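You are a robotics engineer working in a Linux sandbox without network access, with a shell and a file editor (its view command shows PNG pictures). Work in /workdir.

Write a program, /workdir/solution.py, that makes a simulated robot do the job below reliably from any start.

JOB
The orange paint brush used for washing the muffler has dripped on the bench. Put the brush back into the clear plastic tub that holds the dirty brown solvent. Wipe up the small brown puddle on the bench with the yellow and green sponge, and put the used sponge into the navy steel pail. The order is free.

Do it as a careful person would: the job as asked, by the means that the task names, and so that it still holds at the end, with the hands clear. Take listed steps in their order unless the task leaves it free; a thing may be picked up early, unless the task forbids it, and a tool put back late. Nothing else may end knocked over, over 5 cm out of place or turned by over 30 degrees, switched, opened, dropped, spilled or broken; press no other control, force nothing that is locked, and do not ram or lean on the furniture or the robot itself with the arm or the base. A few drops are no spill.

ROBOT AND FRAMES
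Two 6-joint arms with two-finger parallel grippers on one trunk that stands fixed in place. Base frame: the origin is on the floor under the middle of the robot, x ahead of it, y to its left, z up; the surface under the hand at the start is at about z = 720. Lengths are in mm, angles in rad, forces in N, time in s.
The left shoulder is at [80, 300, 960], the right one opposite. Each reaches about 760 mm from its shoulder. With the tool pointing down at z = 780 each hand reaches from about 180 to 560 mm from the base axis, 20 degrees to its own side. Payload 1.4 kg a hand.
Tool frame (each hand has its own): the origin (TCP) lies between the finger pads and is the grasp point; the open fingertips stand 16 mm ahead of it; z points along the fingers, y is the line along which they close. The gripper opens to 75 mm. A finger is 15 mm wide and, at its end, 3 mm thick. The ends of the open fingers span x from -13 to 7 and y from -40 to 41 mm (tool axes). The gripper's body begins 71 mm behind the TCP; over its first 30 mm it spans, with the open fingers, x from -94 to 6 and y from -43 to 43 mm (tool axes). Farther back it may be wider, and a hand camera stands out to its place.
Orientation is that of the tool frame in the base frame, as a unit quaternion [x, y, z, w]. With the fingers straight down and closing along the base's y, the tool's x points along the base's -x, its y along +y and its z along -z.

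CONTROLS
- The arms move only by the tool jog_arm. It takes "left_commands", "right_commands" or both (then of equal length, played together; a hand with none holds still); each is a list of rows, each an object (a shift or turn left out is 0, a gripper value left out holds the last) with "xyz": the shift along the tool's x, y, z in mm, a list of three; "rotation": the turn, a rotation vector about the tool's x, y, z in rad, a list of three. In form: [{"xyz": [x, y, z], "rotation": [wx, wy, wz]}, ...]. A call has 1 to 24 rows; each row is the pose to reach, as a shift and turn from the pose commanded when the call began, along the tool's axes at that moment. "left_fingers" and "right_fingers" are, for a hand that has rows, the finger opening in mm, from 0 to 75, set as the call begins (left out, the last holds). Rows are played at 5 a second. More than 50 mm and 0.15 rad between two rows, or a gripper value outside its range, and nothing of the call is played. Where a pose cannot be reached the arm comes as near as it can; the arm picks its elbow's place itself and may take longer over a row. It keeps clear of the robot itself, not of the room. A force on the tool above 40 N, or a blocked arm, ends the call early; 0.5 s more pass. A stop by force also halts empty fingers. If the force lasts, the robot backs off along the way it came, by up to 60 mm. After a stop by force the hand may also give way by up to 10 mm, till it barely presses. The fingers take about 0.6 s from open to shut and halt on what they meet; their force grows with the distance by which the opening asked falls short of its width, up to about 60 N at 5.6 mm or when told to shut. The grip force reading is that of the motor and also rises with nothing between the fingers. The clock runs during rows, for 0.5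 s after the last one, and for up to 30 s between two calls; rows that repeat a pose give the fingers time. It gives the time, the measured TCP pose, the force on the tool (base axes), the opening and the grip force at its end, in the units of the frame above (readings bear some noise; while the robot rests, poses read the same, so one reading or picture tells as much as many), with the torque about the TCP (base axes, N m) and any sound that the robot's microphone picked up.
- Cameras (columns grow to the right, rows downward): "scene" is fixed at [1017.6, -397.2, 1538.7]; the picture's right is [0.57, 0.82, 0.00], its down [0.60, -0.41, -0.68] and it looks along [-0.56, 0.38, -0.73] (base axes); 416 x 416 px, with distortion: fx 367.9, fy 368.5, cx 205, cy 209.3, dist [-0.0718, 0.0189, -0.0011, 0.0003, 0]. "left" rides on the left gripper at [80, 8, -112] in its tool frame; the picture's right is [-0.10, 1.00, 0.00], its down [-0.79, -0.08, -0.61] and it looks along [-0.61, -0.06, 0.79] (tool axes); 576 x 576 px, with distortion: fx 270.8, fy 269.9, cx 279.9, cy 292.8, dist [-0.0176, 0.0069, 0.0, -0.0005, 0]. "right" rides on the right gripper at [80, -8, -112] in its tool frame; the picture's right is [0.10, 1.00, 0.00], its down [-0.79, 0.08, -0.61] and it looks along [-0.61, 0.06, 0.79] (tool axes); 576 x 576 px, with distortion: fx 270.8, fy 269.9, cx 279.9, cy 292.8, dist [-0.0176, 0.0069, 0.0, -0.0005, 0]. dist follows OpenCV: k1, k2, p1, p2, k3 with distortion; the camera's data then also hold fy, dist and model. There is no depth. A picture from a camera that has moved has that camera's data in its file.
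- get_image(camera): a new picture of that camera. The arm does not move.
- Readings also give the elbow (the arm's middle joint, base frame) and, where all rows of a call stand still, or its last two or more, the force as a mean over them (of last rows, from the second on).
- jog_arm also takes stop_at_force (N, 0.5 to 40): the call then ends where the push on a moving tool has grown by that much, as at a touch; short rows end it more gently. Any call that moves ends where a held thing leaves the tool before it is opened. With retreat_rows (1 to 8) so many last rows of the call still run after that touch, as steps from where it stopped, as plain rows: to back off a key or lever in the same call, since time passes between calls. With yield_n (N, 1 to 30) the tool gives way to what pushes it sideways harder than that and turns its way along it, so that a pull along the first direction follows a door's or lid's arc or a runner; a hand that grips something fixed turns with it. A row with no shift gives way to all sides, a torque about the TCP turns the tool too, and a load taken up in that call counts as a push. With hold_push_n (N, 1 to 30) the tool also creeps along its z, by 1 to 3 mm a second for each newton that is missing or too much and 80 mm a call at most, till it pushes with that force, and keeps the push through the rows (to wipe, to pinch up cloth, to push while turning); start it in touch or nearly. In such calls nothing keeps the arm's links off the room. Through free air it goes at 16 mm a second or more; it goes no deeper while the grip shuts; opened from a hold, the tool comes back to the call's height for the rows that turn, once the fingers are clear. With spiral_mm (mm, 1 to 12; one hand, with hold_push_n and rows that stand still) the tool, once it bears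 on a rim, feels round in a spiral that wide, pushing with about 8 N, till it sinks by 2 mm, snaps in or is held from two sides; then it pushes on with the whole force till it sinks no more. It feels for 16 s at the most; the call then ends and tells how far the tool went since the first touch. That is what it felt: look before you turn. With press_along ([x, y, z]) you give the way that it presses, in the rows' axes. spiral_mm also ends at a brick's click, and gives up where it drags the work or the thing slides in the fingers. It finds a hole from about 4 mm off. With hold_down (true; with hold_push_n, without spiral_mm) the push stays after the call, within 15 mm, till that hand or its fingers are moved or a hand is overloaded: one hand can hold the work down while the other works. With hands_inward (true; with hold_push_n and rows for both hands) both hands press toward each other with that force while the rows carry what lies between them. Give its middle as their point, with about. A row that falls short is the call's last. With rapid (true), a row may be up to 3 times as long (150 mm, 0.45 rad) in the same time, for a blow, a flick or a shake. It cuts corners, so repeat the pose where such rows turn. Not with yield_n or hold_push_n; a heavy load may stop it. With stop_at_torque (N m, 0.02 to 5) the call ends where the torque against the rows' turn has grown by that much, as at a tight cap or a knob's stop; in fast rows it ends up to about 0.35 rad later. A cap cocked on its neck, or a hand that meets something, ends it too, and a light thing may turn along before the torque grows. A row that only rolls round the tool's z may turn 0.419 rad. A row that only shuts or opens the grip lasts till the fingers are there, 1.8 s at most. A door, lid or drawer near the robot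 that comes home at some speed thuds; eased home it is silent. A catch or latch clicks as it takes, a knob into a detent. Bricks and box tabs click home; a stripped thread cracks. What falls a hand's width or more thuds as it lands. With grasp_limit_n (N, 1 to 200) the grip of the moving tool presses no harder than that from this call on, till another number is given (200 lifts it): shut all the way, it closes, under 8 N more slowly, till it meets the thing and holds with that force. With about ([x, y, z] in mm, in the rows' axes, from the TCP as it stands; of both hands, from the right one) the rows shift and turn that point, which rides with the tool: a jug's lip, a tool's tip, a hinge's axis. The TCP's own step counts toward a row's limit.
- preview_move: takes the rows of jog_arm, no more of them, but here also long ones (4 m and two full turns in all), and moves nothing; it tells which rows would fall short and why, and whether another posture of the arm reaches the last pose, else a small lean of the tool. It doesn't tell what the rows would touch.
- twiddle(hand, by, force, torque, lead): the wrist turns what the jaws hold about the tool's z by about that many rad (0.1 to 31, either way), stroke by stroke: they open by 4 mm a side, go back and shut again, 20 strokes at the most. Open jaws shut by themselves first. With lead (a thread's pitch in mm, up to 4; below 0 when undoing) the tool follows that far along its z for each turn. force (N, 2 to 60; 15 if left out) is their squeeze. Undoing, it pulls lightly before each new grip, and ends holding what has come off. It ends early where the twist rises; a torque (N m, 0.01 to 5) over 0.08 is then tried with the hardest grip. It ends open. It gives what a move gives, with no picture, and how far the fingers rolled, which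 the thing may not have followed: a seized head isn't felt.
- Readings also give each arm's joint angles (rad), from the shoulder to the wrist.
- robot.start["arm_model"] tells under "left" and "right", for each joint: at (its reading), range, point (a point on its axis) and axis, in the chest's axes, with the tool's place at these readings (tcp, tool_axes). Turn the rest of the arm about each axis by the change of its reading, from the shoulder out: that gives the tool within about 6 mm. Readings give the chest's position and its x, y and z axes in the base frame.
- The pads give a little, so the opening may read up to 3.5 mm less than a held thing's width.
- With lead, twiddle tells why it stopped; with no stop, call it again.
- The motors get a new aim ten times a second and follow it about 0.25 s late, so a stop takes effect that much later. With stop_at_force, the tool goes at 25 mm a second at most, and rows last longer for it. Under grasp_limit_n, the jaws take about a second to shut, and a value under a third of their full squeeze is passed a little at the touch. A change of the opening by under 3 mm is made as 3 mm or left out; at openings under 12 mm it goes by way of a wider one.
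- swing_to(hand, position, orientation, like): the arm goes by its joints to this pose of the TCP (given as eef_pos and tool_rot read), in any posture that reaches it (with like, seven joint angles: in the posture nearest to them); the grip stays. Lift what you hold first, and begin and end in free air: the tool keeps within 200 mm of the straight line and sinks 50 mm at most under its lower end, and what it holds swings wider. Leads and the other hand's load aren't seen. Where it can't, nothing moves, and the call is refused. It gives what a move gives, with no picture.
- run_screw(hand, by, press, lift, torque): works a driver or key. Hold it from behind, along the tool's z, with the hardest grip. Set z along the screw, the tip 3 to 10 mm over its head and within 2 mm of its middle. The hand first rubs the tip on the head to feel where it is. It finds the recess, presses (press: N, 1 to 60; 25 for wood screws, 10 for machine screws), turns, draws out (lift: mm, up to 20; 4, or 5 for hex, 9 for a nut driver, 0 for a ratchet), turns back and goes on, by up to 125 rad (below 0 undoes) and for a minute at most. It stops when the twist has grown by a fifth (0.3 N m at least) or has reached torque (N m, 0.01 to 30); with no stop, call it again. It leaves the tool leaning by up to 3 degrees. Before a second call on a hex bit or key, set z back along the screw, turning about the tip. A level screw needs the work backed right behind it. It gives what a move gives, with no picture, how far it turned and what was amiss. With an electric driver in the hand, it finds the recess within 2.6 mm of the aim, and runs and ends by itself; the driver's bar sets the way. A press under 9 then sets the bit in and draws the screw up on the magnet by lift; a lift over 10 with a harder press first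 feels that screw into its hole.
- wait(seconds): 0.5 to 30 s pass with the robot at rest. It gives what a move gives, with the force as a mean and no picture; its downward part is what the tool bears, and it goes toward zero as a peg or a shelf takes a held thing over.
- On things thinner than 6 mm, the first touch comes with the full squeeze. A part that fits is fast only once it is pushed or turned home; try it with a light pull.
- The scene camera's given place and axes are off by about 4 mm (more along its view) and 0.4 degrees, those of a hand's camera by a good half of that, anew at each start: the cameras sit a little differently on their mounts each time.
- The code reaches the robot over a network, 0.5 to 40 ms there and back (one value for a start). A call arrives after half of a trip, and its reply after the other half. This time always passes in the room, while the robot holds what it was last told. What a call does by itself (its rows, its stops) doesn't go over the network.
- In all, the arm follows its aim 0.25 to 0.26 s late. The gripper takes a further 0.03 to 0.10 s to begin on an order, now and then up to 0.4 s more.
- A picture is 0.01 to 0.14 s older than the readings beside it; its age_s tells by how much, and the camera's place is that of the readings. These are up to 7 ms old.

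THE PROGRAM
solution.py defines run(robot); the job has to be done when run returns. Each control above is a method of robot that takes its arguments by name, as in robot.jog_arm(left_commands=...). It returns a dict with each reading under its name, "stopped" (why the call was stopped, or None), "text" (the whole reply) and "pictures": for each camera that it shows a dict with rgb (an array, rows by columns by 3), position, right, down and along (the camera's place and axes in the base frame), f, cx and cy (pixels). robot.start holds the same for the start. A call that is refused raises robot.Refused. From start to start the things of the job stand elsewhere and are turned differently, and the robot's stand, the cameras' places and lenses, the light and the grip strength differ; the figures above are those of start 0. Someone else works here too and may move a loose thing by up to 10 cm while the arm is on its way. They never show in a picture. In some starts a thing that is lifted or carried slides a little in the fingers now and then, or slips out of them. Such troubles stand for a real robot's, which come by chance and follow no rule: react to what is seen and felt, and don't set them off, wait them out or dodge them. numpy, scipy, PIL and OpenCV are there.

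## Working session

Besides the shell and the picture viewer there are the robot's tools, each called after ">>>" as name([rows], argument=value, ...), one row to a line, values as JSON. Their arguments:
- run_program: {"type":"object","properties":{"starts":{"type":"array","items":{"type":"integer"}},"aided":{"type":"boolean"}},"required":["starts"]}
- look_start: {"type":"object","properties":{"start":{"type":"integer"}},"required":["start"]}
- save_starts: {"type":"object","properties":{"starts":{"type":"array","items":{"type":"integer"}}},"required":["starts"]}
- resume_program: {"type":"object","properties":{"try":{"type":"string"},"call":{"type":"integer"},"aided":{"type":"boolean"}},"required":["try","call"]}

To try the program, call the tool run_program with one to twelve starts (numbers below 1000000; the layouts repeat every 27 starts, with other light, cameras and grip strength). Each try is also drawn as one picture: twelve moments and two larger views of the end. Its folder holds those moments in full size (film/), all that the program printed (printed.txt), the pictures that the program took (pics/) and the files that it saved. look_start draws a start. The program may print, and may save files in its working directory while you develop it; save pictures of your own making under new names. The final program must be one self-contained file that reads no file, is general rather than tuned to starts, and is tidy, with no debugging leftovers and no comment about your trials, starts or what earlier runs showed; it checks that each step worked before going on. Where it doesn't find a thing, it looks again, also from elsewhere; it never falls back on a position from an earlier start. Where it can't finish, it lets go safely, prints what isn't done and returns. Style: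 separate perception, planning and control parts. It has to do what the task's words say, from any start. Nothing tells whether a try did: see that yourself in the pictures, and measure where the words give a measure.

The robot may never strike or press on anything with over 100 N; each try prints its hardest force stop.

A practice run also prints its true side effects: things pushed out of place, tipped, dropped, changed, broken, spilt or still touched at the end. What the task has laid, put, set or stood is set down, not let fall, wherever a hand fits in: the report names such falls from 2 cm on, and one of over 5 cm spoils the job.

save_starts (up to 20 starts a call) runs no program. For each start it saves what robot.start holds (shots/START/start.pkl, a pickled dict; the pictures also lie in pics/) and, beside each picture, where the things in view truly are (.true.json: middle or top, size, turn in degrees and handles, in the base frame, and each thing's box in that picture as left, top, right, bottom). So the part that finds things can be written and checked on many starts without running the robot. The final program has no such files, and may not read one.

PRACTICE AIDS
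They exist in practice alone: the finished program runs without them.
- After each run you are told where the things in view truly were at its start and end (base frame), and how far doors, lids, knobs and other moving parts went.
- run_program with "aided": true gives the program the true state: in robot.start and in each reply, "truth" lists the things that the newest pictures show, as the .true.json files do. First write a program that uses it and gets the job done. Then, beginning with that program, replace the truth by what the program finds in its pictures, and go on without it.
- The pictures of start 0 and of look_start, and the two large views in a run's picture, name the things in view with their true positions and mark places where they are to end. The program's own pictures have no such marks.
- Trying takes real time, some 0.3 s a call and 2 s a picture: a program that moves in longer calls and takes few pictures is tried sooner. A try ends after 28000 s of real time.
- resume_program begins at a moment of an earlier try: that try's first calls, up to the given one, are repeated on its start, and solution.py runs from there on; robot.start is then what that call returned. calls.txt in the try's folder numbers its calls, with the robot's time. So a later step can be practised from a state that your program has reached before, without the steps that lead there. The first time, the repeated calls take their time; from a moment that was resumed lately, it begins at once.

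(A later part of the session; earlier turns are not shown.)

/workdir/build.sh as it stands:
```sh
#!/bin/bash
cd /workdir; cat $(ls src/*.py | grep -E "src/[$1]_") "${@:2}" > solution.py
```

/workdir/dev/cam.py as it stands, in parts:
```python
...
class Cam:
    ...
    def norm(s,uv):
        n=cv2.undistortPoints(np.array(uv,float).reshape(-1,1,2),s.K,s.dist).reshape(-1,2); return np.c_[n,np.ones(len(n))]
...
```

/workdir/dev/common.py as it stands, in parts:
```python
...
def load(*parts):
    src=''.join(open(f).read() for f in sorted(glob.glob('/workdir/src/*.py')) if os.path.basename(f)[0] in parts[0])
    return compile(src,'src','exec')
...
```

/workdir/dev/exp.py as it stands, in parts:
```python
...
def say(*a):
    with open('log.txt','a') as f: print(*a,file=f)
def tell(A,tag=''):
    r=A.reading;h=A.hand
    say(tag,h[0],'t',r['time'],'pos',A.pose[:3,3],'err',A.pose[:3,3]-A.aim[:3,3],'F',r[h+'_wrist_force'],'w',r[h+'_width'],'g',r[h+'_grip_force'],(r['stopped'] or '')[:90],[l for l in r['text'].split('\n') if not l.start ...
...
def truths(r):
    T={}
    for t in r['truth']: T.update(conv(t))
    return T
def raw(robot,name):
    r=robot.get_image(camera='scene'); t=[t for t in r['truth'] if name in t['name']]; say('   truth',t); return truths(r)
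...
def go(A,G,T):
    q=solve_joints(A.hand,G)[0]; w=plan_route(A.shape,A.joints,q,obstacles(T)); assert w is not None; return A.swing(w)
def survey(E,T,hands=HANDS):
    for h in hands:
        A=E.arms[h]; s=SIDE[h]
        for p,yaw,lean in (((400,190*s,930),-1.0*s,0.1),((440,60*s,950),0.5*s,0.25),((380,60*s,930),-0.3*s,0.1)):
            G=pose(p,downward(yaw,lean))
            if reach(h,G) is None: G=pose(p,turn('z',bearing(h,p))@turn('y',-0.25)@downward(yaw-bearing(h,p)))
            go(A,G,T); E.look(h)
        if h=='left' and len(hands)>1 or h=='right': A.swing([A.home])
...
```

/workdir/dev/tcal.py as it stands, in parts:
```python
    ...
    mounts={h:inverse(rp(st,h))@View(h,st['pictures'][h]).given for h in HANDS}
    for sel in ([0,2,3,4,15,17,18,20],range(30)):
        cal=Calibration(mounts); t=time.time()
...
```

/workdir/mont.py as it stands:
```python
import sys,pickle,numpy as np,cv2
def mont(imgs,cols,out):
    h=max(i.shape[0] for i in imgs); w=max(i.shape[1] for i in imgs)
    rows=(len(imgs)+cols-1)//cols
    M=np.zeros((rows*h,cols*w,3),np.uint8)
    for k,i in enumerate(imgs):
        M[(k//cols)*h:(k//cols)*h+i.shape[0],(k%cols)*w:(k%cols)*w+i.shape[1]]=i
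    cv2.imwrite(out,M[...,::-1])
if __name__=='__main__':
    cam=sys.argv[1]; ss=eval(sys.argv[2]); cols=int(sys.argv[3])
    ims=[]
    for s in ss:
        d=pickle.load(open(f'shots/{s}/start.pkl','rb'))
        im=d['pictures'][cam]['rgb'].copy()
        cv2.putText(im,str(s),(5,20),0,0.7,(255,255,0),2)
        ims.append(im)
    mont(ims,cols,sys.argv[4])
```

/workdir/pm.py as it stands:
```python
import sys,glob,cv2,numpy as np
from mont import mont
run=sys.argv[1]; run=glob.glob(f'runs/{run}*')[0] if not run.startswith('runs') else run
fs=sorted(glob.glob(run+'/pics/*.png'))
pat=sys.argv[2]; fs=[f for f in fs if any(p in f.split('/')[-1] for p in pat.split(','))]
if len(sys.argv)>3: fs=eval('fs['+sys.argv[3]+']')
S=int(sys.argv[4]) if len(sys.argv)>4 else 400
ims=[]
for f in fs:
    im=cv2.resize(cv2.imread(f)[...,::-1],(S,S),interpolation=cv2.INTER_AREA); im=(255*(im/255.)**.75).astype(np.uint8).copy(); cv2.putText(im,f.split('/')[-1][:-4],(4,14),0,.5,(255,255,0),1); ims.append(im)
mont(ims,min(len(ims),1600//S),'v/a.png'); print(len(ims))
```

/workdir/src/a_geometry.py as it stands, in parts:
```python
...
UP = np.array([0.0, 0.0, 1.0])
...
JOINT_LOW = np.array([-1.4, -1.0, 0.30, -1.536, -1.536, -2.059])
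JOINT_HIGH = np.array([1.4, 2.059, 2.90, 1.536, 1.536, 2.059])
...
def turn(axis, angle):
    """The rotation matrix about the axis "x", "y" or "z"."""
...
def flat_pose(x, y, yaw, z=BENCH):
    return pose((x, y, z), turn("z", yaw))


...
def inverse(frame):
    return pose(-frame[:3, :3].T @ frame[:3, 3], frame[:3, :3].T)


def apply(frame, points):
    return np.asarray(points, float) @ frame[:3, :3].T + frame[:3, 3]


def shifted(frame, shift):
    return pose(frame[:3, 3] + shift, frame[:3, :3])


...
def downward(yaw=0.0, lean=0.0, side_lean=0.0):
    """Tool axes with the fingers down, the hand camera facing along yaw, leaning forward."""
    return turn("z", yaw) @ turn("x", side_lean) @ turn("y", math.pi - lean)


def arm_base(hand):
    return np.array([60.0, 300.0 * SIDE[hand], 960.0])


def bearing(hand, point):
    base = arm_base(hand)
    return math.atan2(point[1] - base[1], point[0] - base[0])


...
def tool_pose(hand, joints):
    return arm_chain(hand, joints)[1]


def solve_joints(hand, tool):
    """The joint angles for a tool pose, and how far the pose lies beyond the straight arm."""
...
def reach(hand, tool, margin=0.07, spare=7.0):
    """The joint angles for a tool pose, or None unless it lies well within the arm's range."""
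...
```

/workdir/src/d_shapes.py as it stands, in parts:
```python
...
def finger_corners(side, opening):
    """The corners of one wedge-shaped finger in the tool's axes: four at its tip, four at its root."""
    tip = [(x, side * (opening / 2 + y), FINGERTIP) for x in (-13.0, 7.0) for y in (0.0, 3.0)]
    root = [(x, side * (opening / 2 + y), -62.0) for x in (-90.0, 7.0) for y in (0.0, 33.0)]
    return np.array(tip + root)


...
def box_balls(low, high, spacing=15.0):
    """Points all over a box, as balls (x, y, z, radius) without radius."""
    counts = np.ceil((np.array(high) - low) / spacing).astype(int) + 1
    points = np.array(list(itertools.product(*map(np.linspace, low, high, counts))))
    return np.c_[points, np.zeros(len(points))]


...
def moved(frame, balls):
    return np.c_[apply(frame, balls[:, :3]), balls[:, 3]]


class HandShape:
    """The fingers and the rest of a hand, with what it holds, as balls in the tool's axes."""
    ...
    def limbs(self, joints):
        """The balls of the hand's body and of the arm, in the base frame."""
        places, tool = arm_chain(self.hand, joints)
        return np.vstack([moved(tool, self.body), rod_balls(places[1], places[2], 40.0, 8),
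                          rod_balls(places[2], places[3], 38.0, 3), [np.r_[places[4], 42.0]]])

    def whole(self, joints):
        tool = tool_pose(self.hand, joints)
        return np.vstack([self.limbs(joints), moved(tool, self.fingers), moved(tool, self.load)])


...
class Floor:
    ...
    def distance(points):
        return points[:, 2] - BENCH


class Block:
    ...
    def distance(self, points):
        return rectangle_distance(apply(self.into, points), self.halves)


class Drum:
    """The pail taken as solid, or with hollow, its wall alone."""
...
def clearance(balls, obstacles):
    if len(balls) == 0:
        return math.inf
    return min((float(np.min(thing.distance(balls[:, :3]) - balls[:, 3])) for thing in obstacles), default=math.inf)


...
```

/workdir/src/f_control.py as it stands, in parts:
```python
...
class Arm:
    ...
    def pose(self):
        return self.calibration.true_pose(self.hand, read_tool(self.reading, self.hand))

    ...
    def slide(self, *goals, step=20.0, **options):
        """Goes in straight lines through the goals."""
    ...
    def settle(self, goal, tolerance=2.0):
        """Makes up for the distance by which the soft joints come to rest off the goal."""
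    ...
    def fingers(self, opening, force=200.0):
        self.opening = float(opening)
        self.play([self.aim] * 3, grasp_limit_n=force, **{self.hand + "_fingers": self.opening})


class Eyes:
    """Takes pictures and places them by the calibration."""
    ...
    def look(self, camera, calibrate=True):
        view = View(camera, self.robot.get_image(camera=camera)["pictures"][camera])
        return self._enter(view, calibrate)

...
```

```bash
cd /workdir; cat runs/009_start*/log.txt | cut -c1-230; python3 pm.py 009_start23 left,scene -8: 400
```

```text
grasp (0, 10, 0)
   truth [{'name': 'sponge', 'centre': [546.0, 131.0, 736.0], 'corners': [[600.0, 136.0, 723.0], [520.0, 178.0, 723.0], [492.0, 126.0, 737.0], [572.0, 84.0, 749.0]], 'top_z': 752.0}]
grasp (0, 10, 0)
down l t 17.9 pos [543.5 133.8 749.3] err [2.6 0.1 3. ] F [-0.8, 0.7, 0.3] w 75.0 g 0.0  [] q 
shut l t 22.8 pos [543.  133.3 748.6] err [ 2.1 -0.4  2.3] F [-0.9, 0.3, 0.5] w 34.9 g 9.6  [] q 
(array([-0.8,  0.7,  1.4, -0.3,  0. , -0. ]), -80.66338353801677)
over l t 27.6 pos [ 528.9 -165.3  957.2] err [  2.6   1.  -12.8] F [2.2, -2.2, -1.0] w 33.5 g 9.1  [] q 
   truth [{'name': 'sponge', 'centre': [540.0, -175.0, 945.0], 'corners': [[583.0, -174.0, 976.0], [539.0, -130.0, 915.0], [496.0, -171.0, 914.0], [537.0, -219.0, 975.0]], 'top_z': 994.0}]
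open l t 28.9 pos [ 528.7 -165.5  957.5] err [  2.4   0.8 -12.5] F [4.5, -3.6, -1.2] w 75.0 g 0.1  ['heard: thud'] q 
   truth [{'name': 'sponge', 'centre': [565.0, -208.0, 740.0], 'corners': [[619.0, -207.0, 727.0], [543.0, -159.0, 727.0], [511.0, -210.0, 753.0], [586.0, -258.0, 741.0]], 'top_z': 756.0}]
lean 50
H l t 13.7 pos [660.9  14.4 799.9] err [-0.7 -1.8  4.9] F [-6.0, 3.4, 1.1] w 0.0 g 43.4  [] q 
near l t 17.0 pos [666.3  13.9 768.9] err [ 0.1 -0.2 -3.1] F [2.8, -2.4, 0.2] w 0.0 g 42.4  [] q 
z0 l t 18.1 pos [668.5  13.1 765.5] err [ 2.3 -1.   5.5] F [-3.7, 1.5, 2.8] w 0.0 g 43.4  [] q 
z-8 l t 19.1 pos [670.9  12.  762. ] err [ 4.7 -2.1 10.1] F [-3.0, 1.0, 2.1] w 0.0 g 43.1  [] q 
z-16 l t 20.0 pos [673.3  10.7 759.8] err [ 7.1 -3.4 15.8] F [-7.5, 2.7, 4.7] w 0.0 g 43.3  [] q 
z-24 l t 21.1 pos [676.2   9.3 758.2] err [10.1 -4.8 22.2] F [-3.2, 1.4, 3.7] w 0.0 g 42.7  [] q 
   truth [{'name': 'sponge', 'centre': [684.0, 6.0, 737.0], 'corners': [[722.0, -33.0, 748.0], [705.0, 56.0, 724.0], [646.0, 45.0, 727.0], [662.0, -44.0, 724.0]], 'top_z': 755.0}]
back40 l t 22.9 pos [651.2  21.5 757.9] err [21.2 -9.6 21.9] F [6.1, -3.2, 0.4] w 0.0 g 43.1  [] q 
   truth [{'name': 'sponge', 'centre': [666.0, 14.0, 737.0], 'corners': [[701.0, -28.0, 727.0], [692.0, 62.0, 724.0], [632.0, 56.0, 748.0], [641.0, -34.0, 724.0]], 'top_z': 755.0}]
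back80 l t 24.9 pos [615.8  37.8 758. ] err [ 22.  -10.4  22. ] F [7.8, -4.8, 1.0] w 0.0 g 42.6  [] q 
   truth [{'name': 'sponge', 'centre': [631.0, 31.0, 737.0], 'corners': [[666.0, -11.0, 727.0], [658.0, 79.0, 724.0], [597.0, 73.0, 748.0], [606.0, -17.0, 724.0]], 'top_z': 755.0}]
   truth [{'name': 'sponge', 'centre': [622.0, 36.0, 736.0], 'corners': [[657.0, -5.0, 723.0], [647.0, 84.0, 737.0], [587.0, 77.0, 749.0], [598.0, -12.0, 723.0]], 'top_z': 752.0}]
8
```

View /workdir/v/a.png

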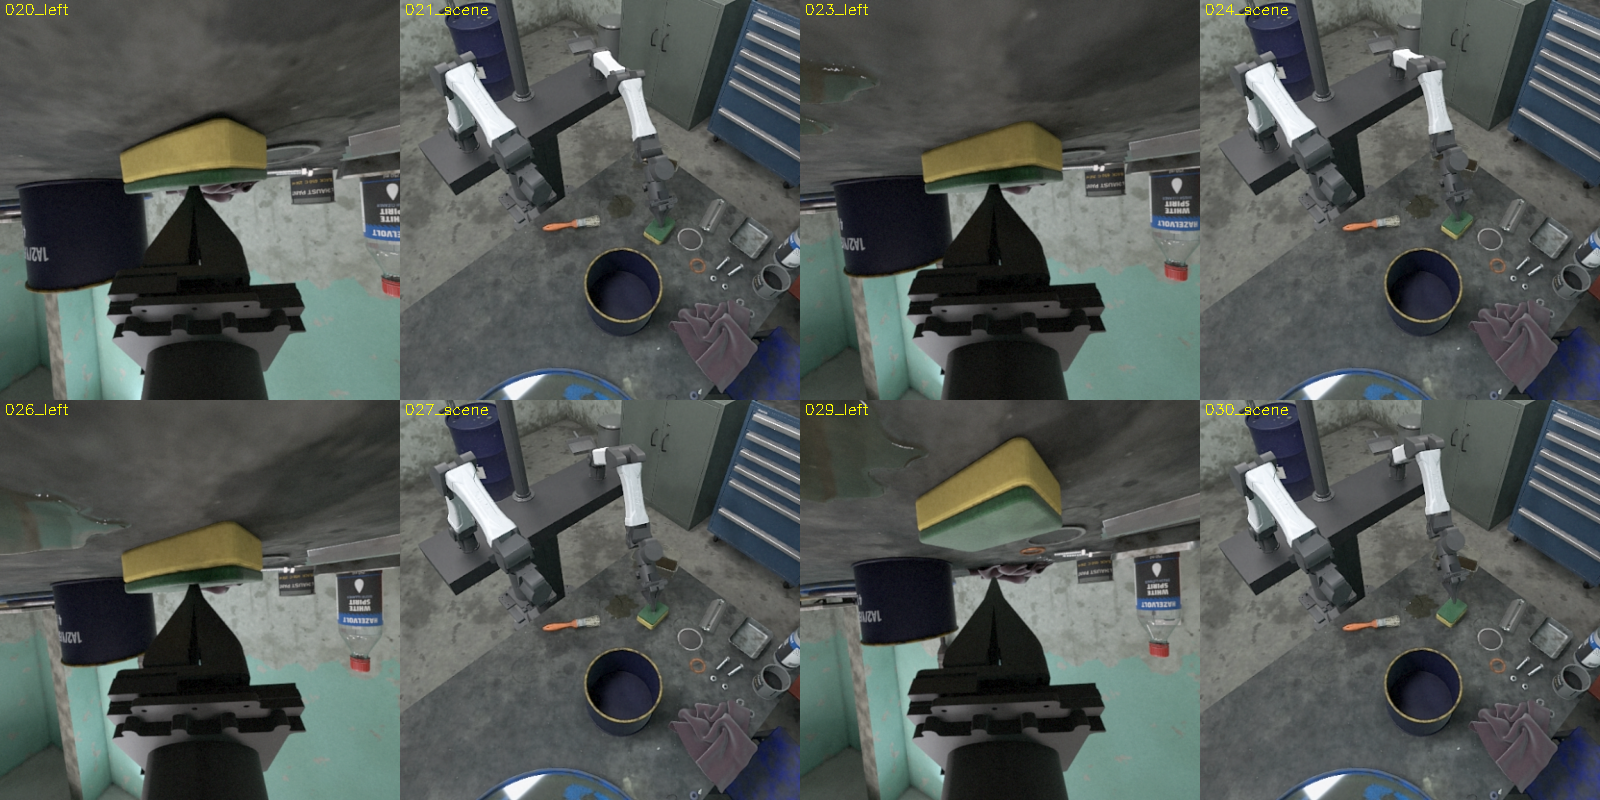

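```bash
cd /workdir; sed -i 's/for y in (0.0, 33.0)\]/for y in (0.0, 28.0)]/' src/d_shapes.py; cat > dev/pail1.py <<'E'
import sys; sys.path.insert(0,'dev'); from common import *; exec(load('ad'))
np.set_printoptions(precision=0,suppress=True,linewidth=200)
h='right'; sh=HandShape(h,66); SP=box_balls((-45,-30,-16),(45,30,16),16)
def grip(a,s):  # sponge centre frame in tool
    R=downward(0,a); return inverse(pose(np.array([s,0,-3])-R@[-3,0,16],R))
rng=np.random.default_rng(0)
M=float(sys.argv[1])
for r in (500,540,580,620,660,700,740):
    P=flat_pose(60+r,-300,0); D=Drum(P,True)
    def ev(x):
        q=x[:6]; T=tool_pose(h,q); S=T@grip(x[6],x[7]*100)
        B=np.vstack([sh.limbs(q),moved(T,sh.fingers)]); d=D.distance(B[:,:3])-B[:,3]; L=apply(S,SP[:,:3])
        return S[2,3],np.r_[d-M,B[:,2]-B[:,3]-728,88-3-np.linalg.norm(L[:,:2]-P[:2,3],axis=1),L[:,2]-724],T,S
    res=[]
    for k in range(14):
        roll=rng.uniform(-1.9,1.9); lean=np.clip((r-500)/300,0,1)+rng.uniform(-.1,.1)
        T=pose(P[:3,3]+[-30,0,110],turn('y',-lean)@downward(roll)); q=solve_joints(h,T)[0]
        x=np.r_[q,rng.uniform(-.5,.7),rng.uniform(-.3,.3)]
        lo=np.r_[JOINT_LOW+.07,-.5,-.3]; lo[2]=.55; hi=np.r_[JOINT_HIGH-.07,.75,.3]; x=np.clip(x,lo,hi)
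        def f(x):
            z,c,_,_=ev(x); return np.r_[(z-735)*.1,np.minimum(c,0)]
        o=least_squares(f,x,bounds=(lo,hi),max_nfev=60); z,c,T,S=ev(o.x)
        if c.min()>-1.5: res.append((z,o.x,T,S))
    res.sort(key=lambda t:t[0])
    for z,x,T,S in res[:3]:
        print(r,'COM %.0f low %.0f'%(z,apply(S,SP[:,:3])[:,2].min()),'tcp',T[:3,3]-P[:3,3],'slope %.0f swing %.0f roll %.0f'%tuple(np.degrees([np.pi-x[1]-x[2]-x[3],x[4],x[5]])),'bend %.2f'%x[2],'grasp lean %.0f s %.0f'%(np.degrees(x[6]),x[7]*100),'sponge pitch %.0f'%np.degrees(np.arcsin(abs(S[2,0]))))
E
time OMP_NUM_THREADS=1 python3 dev/pail1.py 8
```

```text
500 COM 748 low 724 tcp [-45.  -9.  46.] slope -6 swing -1 roll -11 bend 0.67 grasp lean 4 s -27 sponge pitch 10
500 COM 752 low 724 tcp [-39.  -6.  53.] slope 2 swing 0 roll -9 bend 1.02 grasp lean 19 s -30 sponge pitch 16
500 COM 753 low 736 tcp [-42. -20.  46.] slope -6 swing -3 roll -24 bend 0.69 grasp lean -8 s -13 sponge pitch 2
540 COM 755 low 725 tcp [-30.  36.  52.] slope 4 swing 8 roll 37 bend 0.57 grasp lean 12 s -17 sponge pitch 13
540 COM 756 low 724 tcp [-28.  37.  53.] slope 6 swing 8 roll 39 bend 0.67 grasp lean 14 s -17 sponge pitch 15
540 COM 757 low 724 tcp [-31.  -7.  61.] slope 10 swing 2 roll -12 bend 0.86 grasp lean 34 s -30 sponge pitch 23
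580 COM 764 low 724 tcp [-22.   1.  70.] slope 18 swing -1 roll 2 bend 0.58 grasp lean -19 s 23 sponge pitch 37
580 COM 764 low 724 tcp [-21.   4.  71.] slope 20 swing -4 roll 11 bend 0.74 grasp lean -18 s 25 sponge pitch 38
580 COM 770 low 724 tcp [ -5. -14.  79.] slope 22 swing 13 roll -52 bend 0.82 grasp lean -17 s 29 sponge pitch 40
real	0m6.921s
user	0m6.866s
sys	0m0.028s
```

```bash
cd /workdir; python3 - <<'E'
s=open('dev/pail1.py').read()
s=s.replace("o=least_squares(f,x,bounds=(lo,hi),max_nfev=60); z,c,T,S=ev(o.x)","""for w in (.1,.03):
            def f(x):
                z,c,_,_=ev(x); return np.r_[(z-735)*w,np.minimum(c,0)]
            o=least_squares(f,x,bounds=(lo,hi),max_nfev=80); x=o.x
        z,c,T,S=ev(o.x)""").replace("[-30,0,110]","[-20,0,rng.uniform(110,170)]").replace("range(14)","range(30)").replace("(500,540,580,620,660,700,740)","(580,610,640,670,700,740)").replace("res[:3]","res[:12:3]")
open('dev/pail1.py','w').write(s)
E
time OMP_NUM_THREADS=1 python3 dev/pail1.py 8
```

```text
580 COM 759 low 724 tcp [-12. -38.  59.] slope 16 swing -6 roll -52 bend 0.55 grasp lean 22 s -30 sponge pitch 15
580 COM 763 low 724 tcp [-16.  -0.  72.] slope 20 swing 0 roll -0 bend 0.55 grasp lean -16 s 29 sponge pitch 36
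580 COM 764 low 724 tcp [-16.  -8.  74.] slope 19 swing 11 roll -28 bend 0.59 grasp lean -17 s 29 sponge pitch 38
580 COM 806 low 763 tcp [-10. -16. 113.] slope 16 swing 5 roll -68 bend 0.55 grasp lean 43 s -30 sponge pitch 31
610 COM 767 low 724 tcp [-16.  -0.  78.] slope 27 swing -0 roll 0 bend 0.55 grasp lean -17 s 30 sponge pitch 44
610 COM 779 low 748 tcp [-17.  -8.  78.] slope 27 swing -7 roll -4 bend 0.56 grasp lean 43 s -30 sponge pitch 16
610 COM 830 low 776 tcp [ -7.  13. 144.] slope 32 swing -18 roll -5 bend 0.56 grasp lean -29 s 30 sponge pitch 56
610 COM 853 low 804 tcp [-45.   6. 176.] slope 6 swing 41 roll 104 bend 0.59 grasp lean 40 s -30 sponge pitch 81
640 COM 789 low 740 tcp [-6.  6. 99.] slope 37 swing 21 roll -11 bend 0.56 grasp lean -8 s 30 sponge pitch 48
640 COM 803 low 755 tcp [-20.  -6. 120.] slope 34 swing 23 roll -27 bend 0.55 grasp lean -29 s 30 sponge pitch 68
640 COM 840 low 789 tcp [-16. -25. 151.] slope 25 swing 4 roll -99 bend 0.55 grasp lean 43 s -30 sponge pitch 38
640 COM 854 low 807 tcp [-49.  -2. 177.] slope 13 swing -39 roll -111 bend 0.55 grasp lean 43 s -30 sponge pitch 83
670 COM 806 low 758 tcp [-24.   0. 123.] slope 41 swing -0 roll 0 bend 0.55 grasp lean -28 s 30 sponge pitch 69
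670 COM 853 low 804 tcp [-24.   9. 159.] slope 32 swing -8 roll 91 bend 0.55 grasp lean 43 s -30 sponge pitch 29
670 COM 858 low 809 tcp [-55.   9. 181.] slope 21 swing -37 roll -114 bend 0.55 grasp lean 43 s -30 sponge pitch 82
670 COM 858 low 809 tcp [-55.   9. 181.] slope 21 swing -37 roll -114 bend 0.55 grasp lean 43 s -30 sponge pitch 82
700 COM 853 low 804 tcp [-18. -58. 162.] slope 69 swing 62 roll -21 bend 0.57 grasp lean -23 s 29 sponge pitch 76
700 COM 866 low 812 tcp [-56.  -9. 187.] slope 30 swing 31 roll 114 bend 0.55 grasp lean 39 s -30 sponge pitch 70
real	0m34.916s
user	0m34.816s
sys	0m0.035s
```

```bash
cd /workdir; cat > dev/e5.py <<'E'
def run(robot):
    T=truths(robot.start); E=Eyes(robot); survey(E,T,['right']); A=E.arms['right']; h='right'
    P=T['pail'][:3,3]; b=bearing(h,P); d=np.array([math.cos(b),math.sin(b),0]); r=np.linalg.norm((P-arm_base(h))[:2])
    D=Drum(T['pail'],True)
    if r<660:
        # hook
        for lean in range(0,60,5):
            R=downward(b,np.radians(lean)); G=pose(P+UP*120-d*(88-35*np.tan(np.radians(lean))-25)-R@[-3,0,16],R)
            if reach(h,G,spare=10) is not None and reach(h,shifted(G,UP*50-d*10),spare=4) is not None: break
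        say('lean',lean); A.fingers(30)
        go(A,shifted(G,UP*50-d*10),T); tell(A,'H'); E.look('right'); A.settle(G); tell(A,'in'); E.look('right',False)
        for back in (30,60,100):
            A.slide(shifted(G,-d*back),step=8); tell(A,'back%d'%back);  E.look('right',False); raw(robot,'pail')
        A.slide(shifted(A.pose,d*15)); A.slide(shifted(A.pose,UP*60)); raw(robot,'pail')
        return
    best=None; sh=HandShape(h,40)
    for phi,lean,side,flip in itertools.product(range(-90,91,10),range(-75,76,5),(0,),(0,np.pi)):
        a=b+np.pi+np.radians(phi); n=np.array([math.cos(a),math.sin(a),0])
        R=downward(a+np.pi/2+flip,np.radians(lean)); G=pose(P+n*90+UP*130-R@[-3,0,16],R)
        q=reach(h,G,spare=10)
        if q is None or reach(h,shifted(G,UP*45),spare=3) is None or reach(h,shifted(G,-d*(r-530))) is None: continue
        cost=abs(phi)+abs(lean)*1.5
        if best and cost>best[0]: continue
        if clearance(sh.whole(q),[D])<6: continue
        best=(cost,G,(phi,lean,flip,q))
    say(best[2]); G=best[1]; A.fingers(40)
    go(A,shifted(G,UP*45),T); tell(A,'H'); E.look('right'); A.settle(shifted(G,UP*35)); A.settle(G); tell(A,'in'); E.look('right',False); raw(robot,'pail')
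    A.fingers(0,40); tell(A,'shut'); E.look('right',False); raw(robot,'pail')
    for back in (60,r-530):
        A.slide(shifted(G,-d*back+UP*5),step=8); tell(A,'back%d'%back);  E.look('right',False); raw(robot,'pail')
    for back in (60,0):
        A.slide(shifted(G,-d*back+UP*5),step=8); tell(A,'back%d'%back);  raw(robot,'pail')
    A.fingers(40); A.slide(shifted(G,UP*45)); raw(robot,'pail')
E
./build.sh abdf dev/exp.py dev/e5.py
```

```text
(no output)
```

>>> run_program(starts=[22,4], aided=true)

```text
start 22: the program ran to its end; ended at 27 s after 26 calls; force stops 0; side effects: navy pail was pushed out of place; sponge was laid on the spill, not wiped over it; picture: runs/010_start22/film.png
truly, at the start (base frame, mm): orange paint brush middle [373.0, -66.0, 726.0], turned -109.0 degrees; clear plastic tub middle [450.0, 243.0, 749.0], turned 166.0 degrees; sponge middle [618.0, 262.0, 736.0]; navy steel pail middle [674.0, -144.0, 795.0], turned -2.0 degrees; chrome heat shield middle [725.0, 285.0, 728.0], turned -76.0 degrees; exhaust paint lid middle [725.0, 155.0, 722.0], turned -90.0 degrees
truly, at the end (base frame, mm): orange paint brush middle [373.0, -66.0, 726.0], turned -109.0 degrees; clear plastic tub middle [450.0, 243.0, 749.0], turned 166.0 degrees; sponge middle [618.0, 262.0, 736.0]; navy steel pail middle [595.0, -167.0, 795.0], turned -5.0 degrees; chrome heat shield middle [725.0, 285.0, 728.0], turned -76.0 degrees; exhaust paint lid middle [725.0, 155.0, 722.0], turned -90.0 degrees; copper exhaust gasket middle [800.0, 100.0, 722.0], turned -90.0 degrees; dirty old bolt middle [908.0, -362.0, 727.0], turned -70.0 degrees

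start 4: the program crashed; ended at 12 s after 7 calls; force stops 0; side effects: sponge was laid on the spill, not wiped over it; picture: runs/010_start4/film.png
truly, at the start (base frame, mm): orange paint brush middle [463.0, -213.0, 726.0], turned 127.0 degrees; clear plastic tub middle [511.0, 185.0, 749.0], turned 110.0 degrees; sponge middle [685.0, 56.0, 736.0]; navy steel pail middle [785.0, -157.0, 795.0], turned 175.0 degrees; chrome heat shield middle [775.0, 235.0, 728.0], turned -76.0 degrees
truly, at the end (base frame, mm): orange paint brush middle [463.0, -213.0, 726.0], turned 127.0 degrees; clear plastic tub middle [511.0, 185.0, 749.0], turned 110.0 degrees; sponge middle [685.0, 56.0, 736.0]; navy steel pail middle [785.0, -157.0, 795.0], turned 175.0 degrees; chrome heat shield middle [775.0, 235.0, 728.0], turned -76.0 degrees
Traceback (most recent call last):
  File "solution.py", line 746, in run
    say(best[2]); G=best[1]; A.fingers(40)
        ~~~~^^^
TypeError: 'NoneType' object is not subscriptable
```

```bash
cd /workdir; cat runs/010_start*/log.txt | sed "s/'name': 'navy steel pail', //; s/'size': \[[^]]*\], //" | cut -c1-200; python3 pm.py 010_start4 right,scene -12:-2 320
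```

```text
lean 30
H r t 16.0 pos [ 610.4 -163.5  906.1] err [-2.1 -3.9  3.7] F [-11.0, -3.2, -3.0] w 30.4 g 0.0  [] q 
in r t 19.6 pos [ 621.7 -156.9  849.1] err [-0.6  0.3 -3.3] F [-5.8, -2.2, -0.6] w 30.4 g 0.1  [] q 
back30 r t 21.2 pos [ 601.1 -160.4  848.5] err [ 7.9  4.2 -3.9] F [9.1, 1.4, 0.5] w 30.4 g 0.1  [] q 
   truth [{'centre': [658.0, -151.0, 795.0], 'yaw': -5.0, 'tilt': 0, 'foot_top_z': [720.0, 870.0]}]
back60 r t 22.8 pos [ 574.4 -166.8  849.5] err [10.3  5.2 -2.8] F [6.8, 0.9, 0.2] w 30.4 g 0.0  [] q 
   truth [{'centre': [632.0, -157.0, 795.0], 'yaw': -5.0, 'tilt': 0, 'foot_top_z': [720.0, 870.0]}]
back100 r t 24.6 pos [ 536.7 -176.9  849.9] err [11.3  4.9 -2.5] F [6.3, 1.2, -0.9] w 30.4 g 0.0  [] q 
   truth [{'centre': [595.0, -167.0, 795.0], 'yaw': -5.0, 'tilt': 0, 'foot_top_z': [720.0, 870.0]}]
   truth [{'centre': [595.0, -167.0, 795.0], 'yaw': -5.0, 'tilt': 0, 'foot_top_z': [720.0, 870.0]}]
3
```

View /workdir/v/a.png

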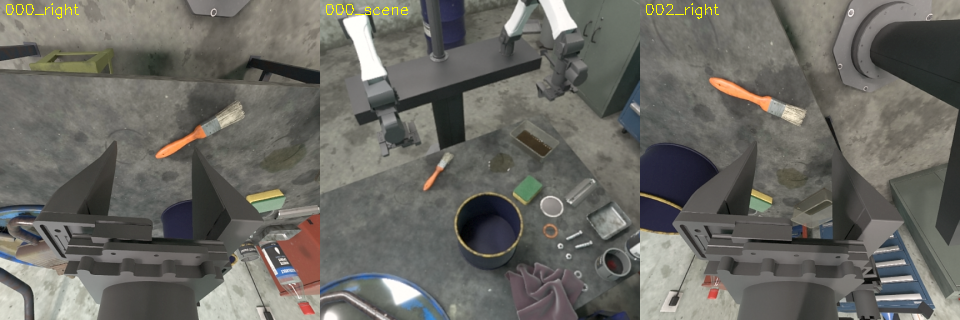

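```bash
cd /workdir && ls && ls src dev runs && cat src/a_geometry.py
```

```text
build.sh
dev
mont.py
pics
pm.py
runs
shots
solution.py
src
start0
tabl.py
v
dev:
ba.py
bafit.py
cam.py
camerr.py
common.py
e1.py
e2.py
e3.py
e4.py
e5.py
exp.py
lib.py
mosaic.py
pail1.py
reach1.py
shape.py
tcal.py

runs:
003_start12
004_start0
005_start0
005_start3
005_start9
006_start22
007_start7
008_start7
009_start16
009_start23
010_start22
010_start4

src:
a_geometry.py
b_camera.py
d_shapes.py
f_control.py
"""Put the brush into the solvent tub, wipe up the puddle, put the sponge into the pail.

Lengths are in mm and angles in rad. Poses are 4 x 4 matrices in the base frame.
The parts are: geometry, perception, planning, control and the job itself.
"""
import itertools
import math

import cv2
import numpy as np
from scipy.optimize import least_squares, minimize
from scipy.spatial.transform import Rotation

# ======================================================================================
# Geometry: poses, the arm's kinematics and the sizes of the things
# ======================================================================================

BENCH = 720.0
HANDS = ("left", "right")
SIDE = {"left": 1.0, "right": -1.0}
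UP = np.array([0.0, 0.0, 1.0])

UPPER_ARM, FOREARM, WRIST_LINK, ELBOW_KINK = 264.0, 252.2, 73.9, 0.24
WRIST_TO_TCP = np.array([44.0, 0.0, 166.5])
JOINT_LOW = np.array([-1.4, -1.0, 0.30, -1.536, -1.536, -2.059])
JOINT_HIGH = np.array([1.4, 2.059, 2.90, 1.536, 1.536, 2.059])
FINGERTIP = 16.0
FULL_OPENING = 75.0

SPONGE_SIZE = np.array([90.0, 60.0, 32.0])
BRUSH_SIZE = np.array([187.0, 28.0, 12.0])
TUB_SIZE = np.array([169.0, 106.0, 58.0])
PAIL_RADIUS, PAIL_HEIGHT, PAIL_FLOOR = 95.0, 150.0, 7.0


def turn(axis, angle):
    """The rotation matrix about the axis "x", "y" or "z"."""
    c, s = math.cos(angle), math.sin(angle)
    if axis == "x":
        return np.array([[1, 0, 0], [0, c, -s], [0, s, c]])
    if axis == "y":
        return np.array([[c, 0, s], [0, 1, 0], [-s, 0, c]])
    return np.array([[c, -s, 0], [s, c, 0], [0, 0, 1]])


def pose(position=(0, 0, 0), axes=None):
    result = np.eye(4)
    result[:3, 3] = position
    if axes is not None:
        result[:3, :3] = axes
    return result


def flat_pose(x, y, yaw, z=BENCH):
    return pose((x, y, z), turn("z", yaw))


def yaw_of(frame):
    return math.atan2(frame[1, 0], frame[0, 0])


def inverse(frame):
    return pose(-frame[:3, :3].T @ frame[:3, 3], frame[:3, :3].T)


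def apply(frame, points):
    return np.asarray(points, float) @ frame[:3, :3].T + frame[:3, 3]


def shifted(frame, shift):
    return pose(frame[:3, 3] + shift, frame[:3, :3])


def twist(vector):
    """The pose for a shift and a rotation vector."""
    return pose(vector[:3], Rotation.from_rotvec(vector[3:]).as_matrix())


def difference(a, b):
    """The shift and rotation vector that lead from pose a to pose b, in the axes of a."""
    step = inverse(a) @ b
    return np.r_[step[:3, 3], cv2.Rodrigues(step[:3, :3])[0].ravel()]


def between(a, b, share):
    return a @ twist(difference(a, b) * share)


def wrap(angle, period=2 * math.pi):
    return (angle + period / 2) % period - period / 2


def downward(yaw=0.0, lean=0.0, side_lean=0.0):
    """Tool axes with the fingers down, the hand camera facing along yaw, leaning forward."""
    return turn("z", yaw) @ turn("x", side_lean) @ turn("y", math.pi - lean)


def arm_base(hand):
    return np.array([60.0, 300.0 * SIDE[hand], 960.0])


def bearing(hand, point):
    base = arm_base(hand)
    return math.atan2(point[1] - base[1], point[0] - base[0])


def arm_chain(hand, joints):
    """The shoulder, elbow, forearm end, wrist centre, wrist motor and the tool's pose."""
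    yaw, lift, elbow, pitch, swing, roll = joints
    plane = turn("z", yaw)
    angles = np.array([lift, lift + elbow - ELBOW_KINK, lift + elbow + pitch])
    links = np.c_[np.sin(angles), np.zeros(3), np.cos(angles)] * [[UPPER_ARM], [FOREARM], [WRIST_LINK]]
    places = arm_base(hand) + np.cumsum(np.vstack([[20.0, 0, 0], links]), axis=0) @ plane.T
    wrist = plane @ turn("y", angles[2])
    axes = wrist @ turn("x", -swing) @ turn("z", roll)
    return np.vstack([places, places[3] - 68.0 * wrist[:, 0]]), pose(places[3] + axes @ WRIST_TO_TCP, axes)


def tool_pose(hand, joints):
    return arm_chain(hand, joints)[1]


def solve_joints(hand, tool):
    """The joint angles for a tool pose, and how far the pose lies beyond the straight arm."""
    wrist = tool[:3, 3] - tool[:3, :3] @ WRIST_TO_TCP - arm_base(hand)
    yaw = math.atan2(wrist[1], wrist[0])
    axes = turn("z", -yaw) @ tool[:3, :3]
    swing = math.asin(min(1.0, max(-1.0, axes[1, 2])))
    slope = math.atan2(axes[0, 2], axes[2, 2]) % (2 * math.pi)
    out = math.hypot(wrist[0], wrist[1]) - 20.0 - WRIST_LINK * math.sin(slope)
    up = wrist[2] - WRIST_LINK * math.cos(slope)
    cosine = (out * out + up * up - UPPER_ARM ** 2 - FOREARM ** 2) / (2 * UPPER_ARM * FOREARM)
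    bend = math.acos(min(1.0, max(-1.0, cosine)))
    lift = math.atan2(out, up) - math.atan2(FOREARM * math.sin(bend), UPPER_ARM + FOREARM * math.cos(bend))
    rest = (turn("y", slope) @ turn("x", -swing)).T @ axes
    joints = np.array([yaw, lift, bend + ELBOW_KINK, slope - lift - bend - ELBOW_KINK, swing, yaw_of(rest)])
    return joints, math.hypot(out, up) - UPPER_ARM - FOREARM


def reach(hand, tool, margin=0.07, spare=7.0):
    """The joint angles for a tool pose, or None unless it lies well within the arm's range."""
    joints, beyond = solve_joints(hand, tool)
    if beyond > -spare or np.any(joints < JOINT_LOW + margin) or np.any(joints > JOINT_HIGH - margin):
        return None
    return joints
```

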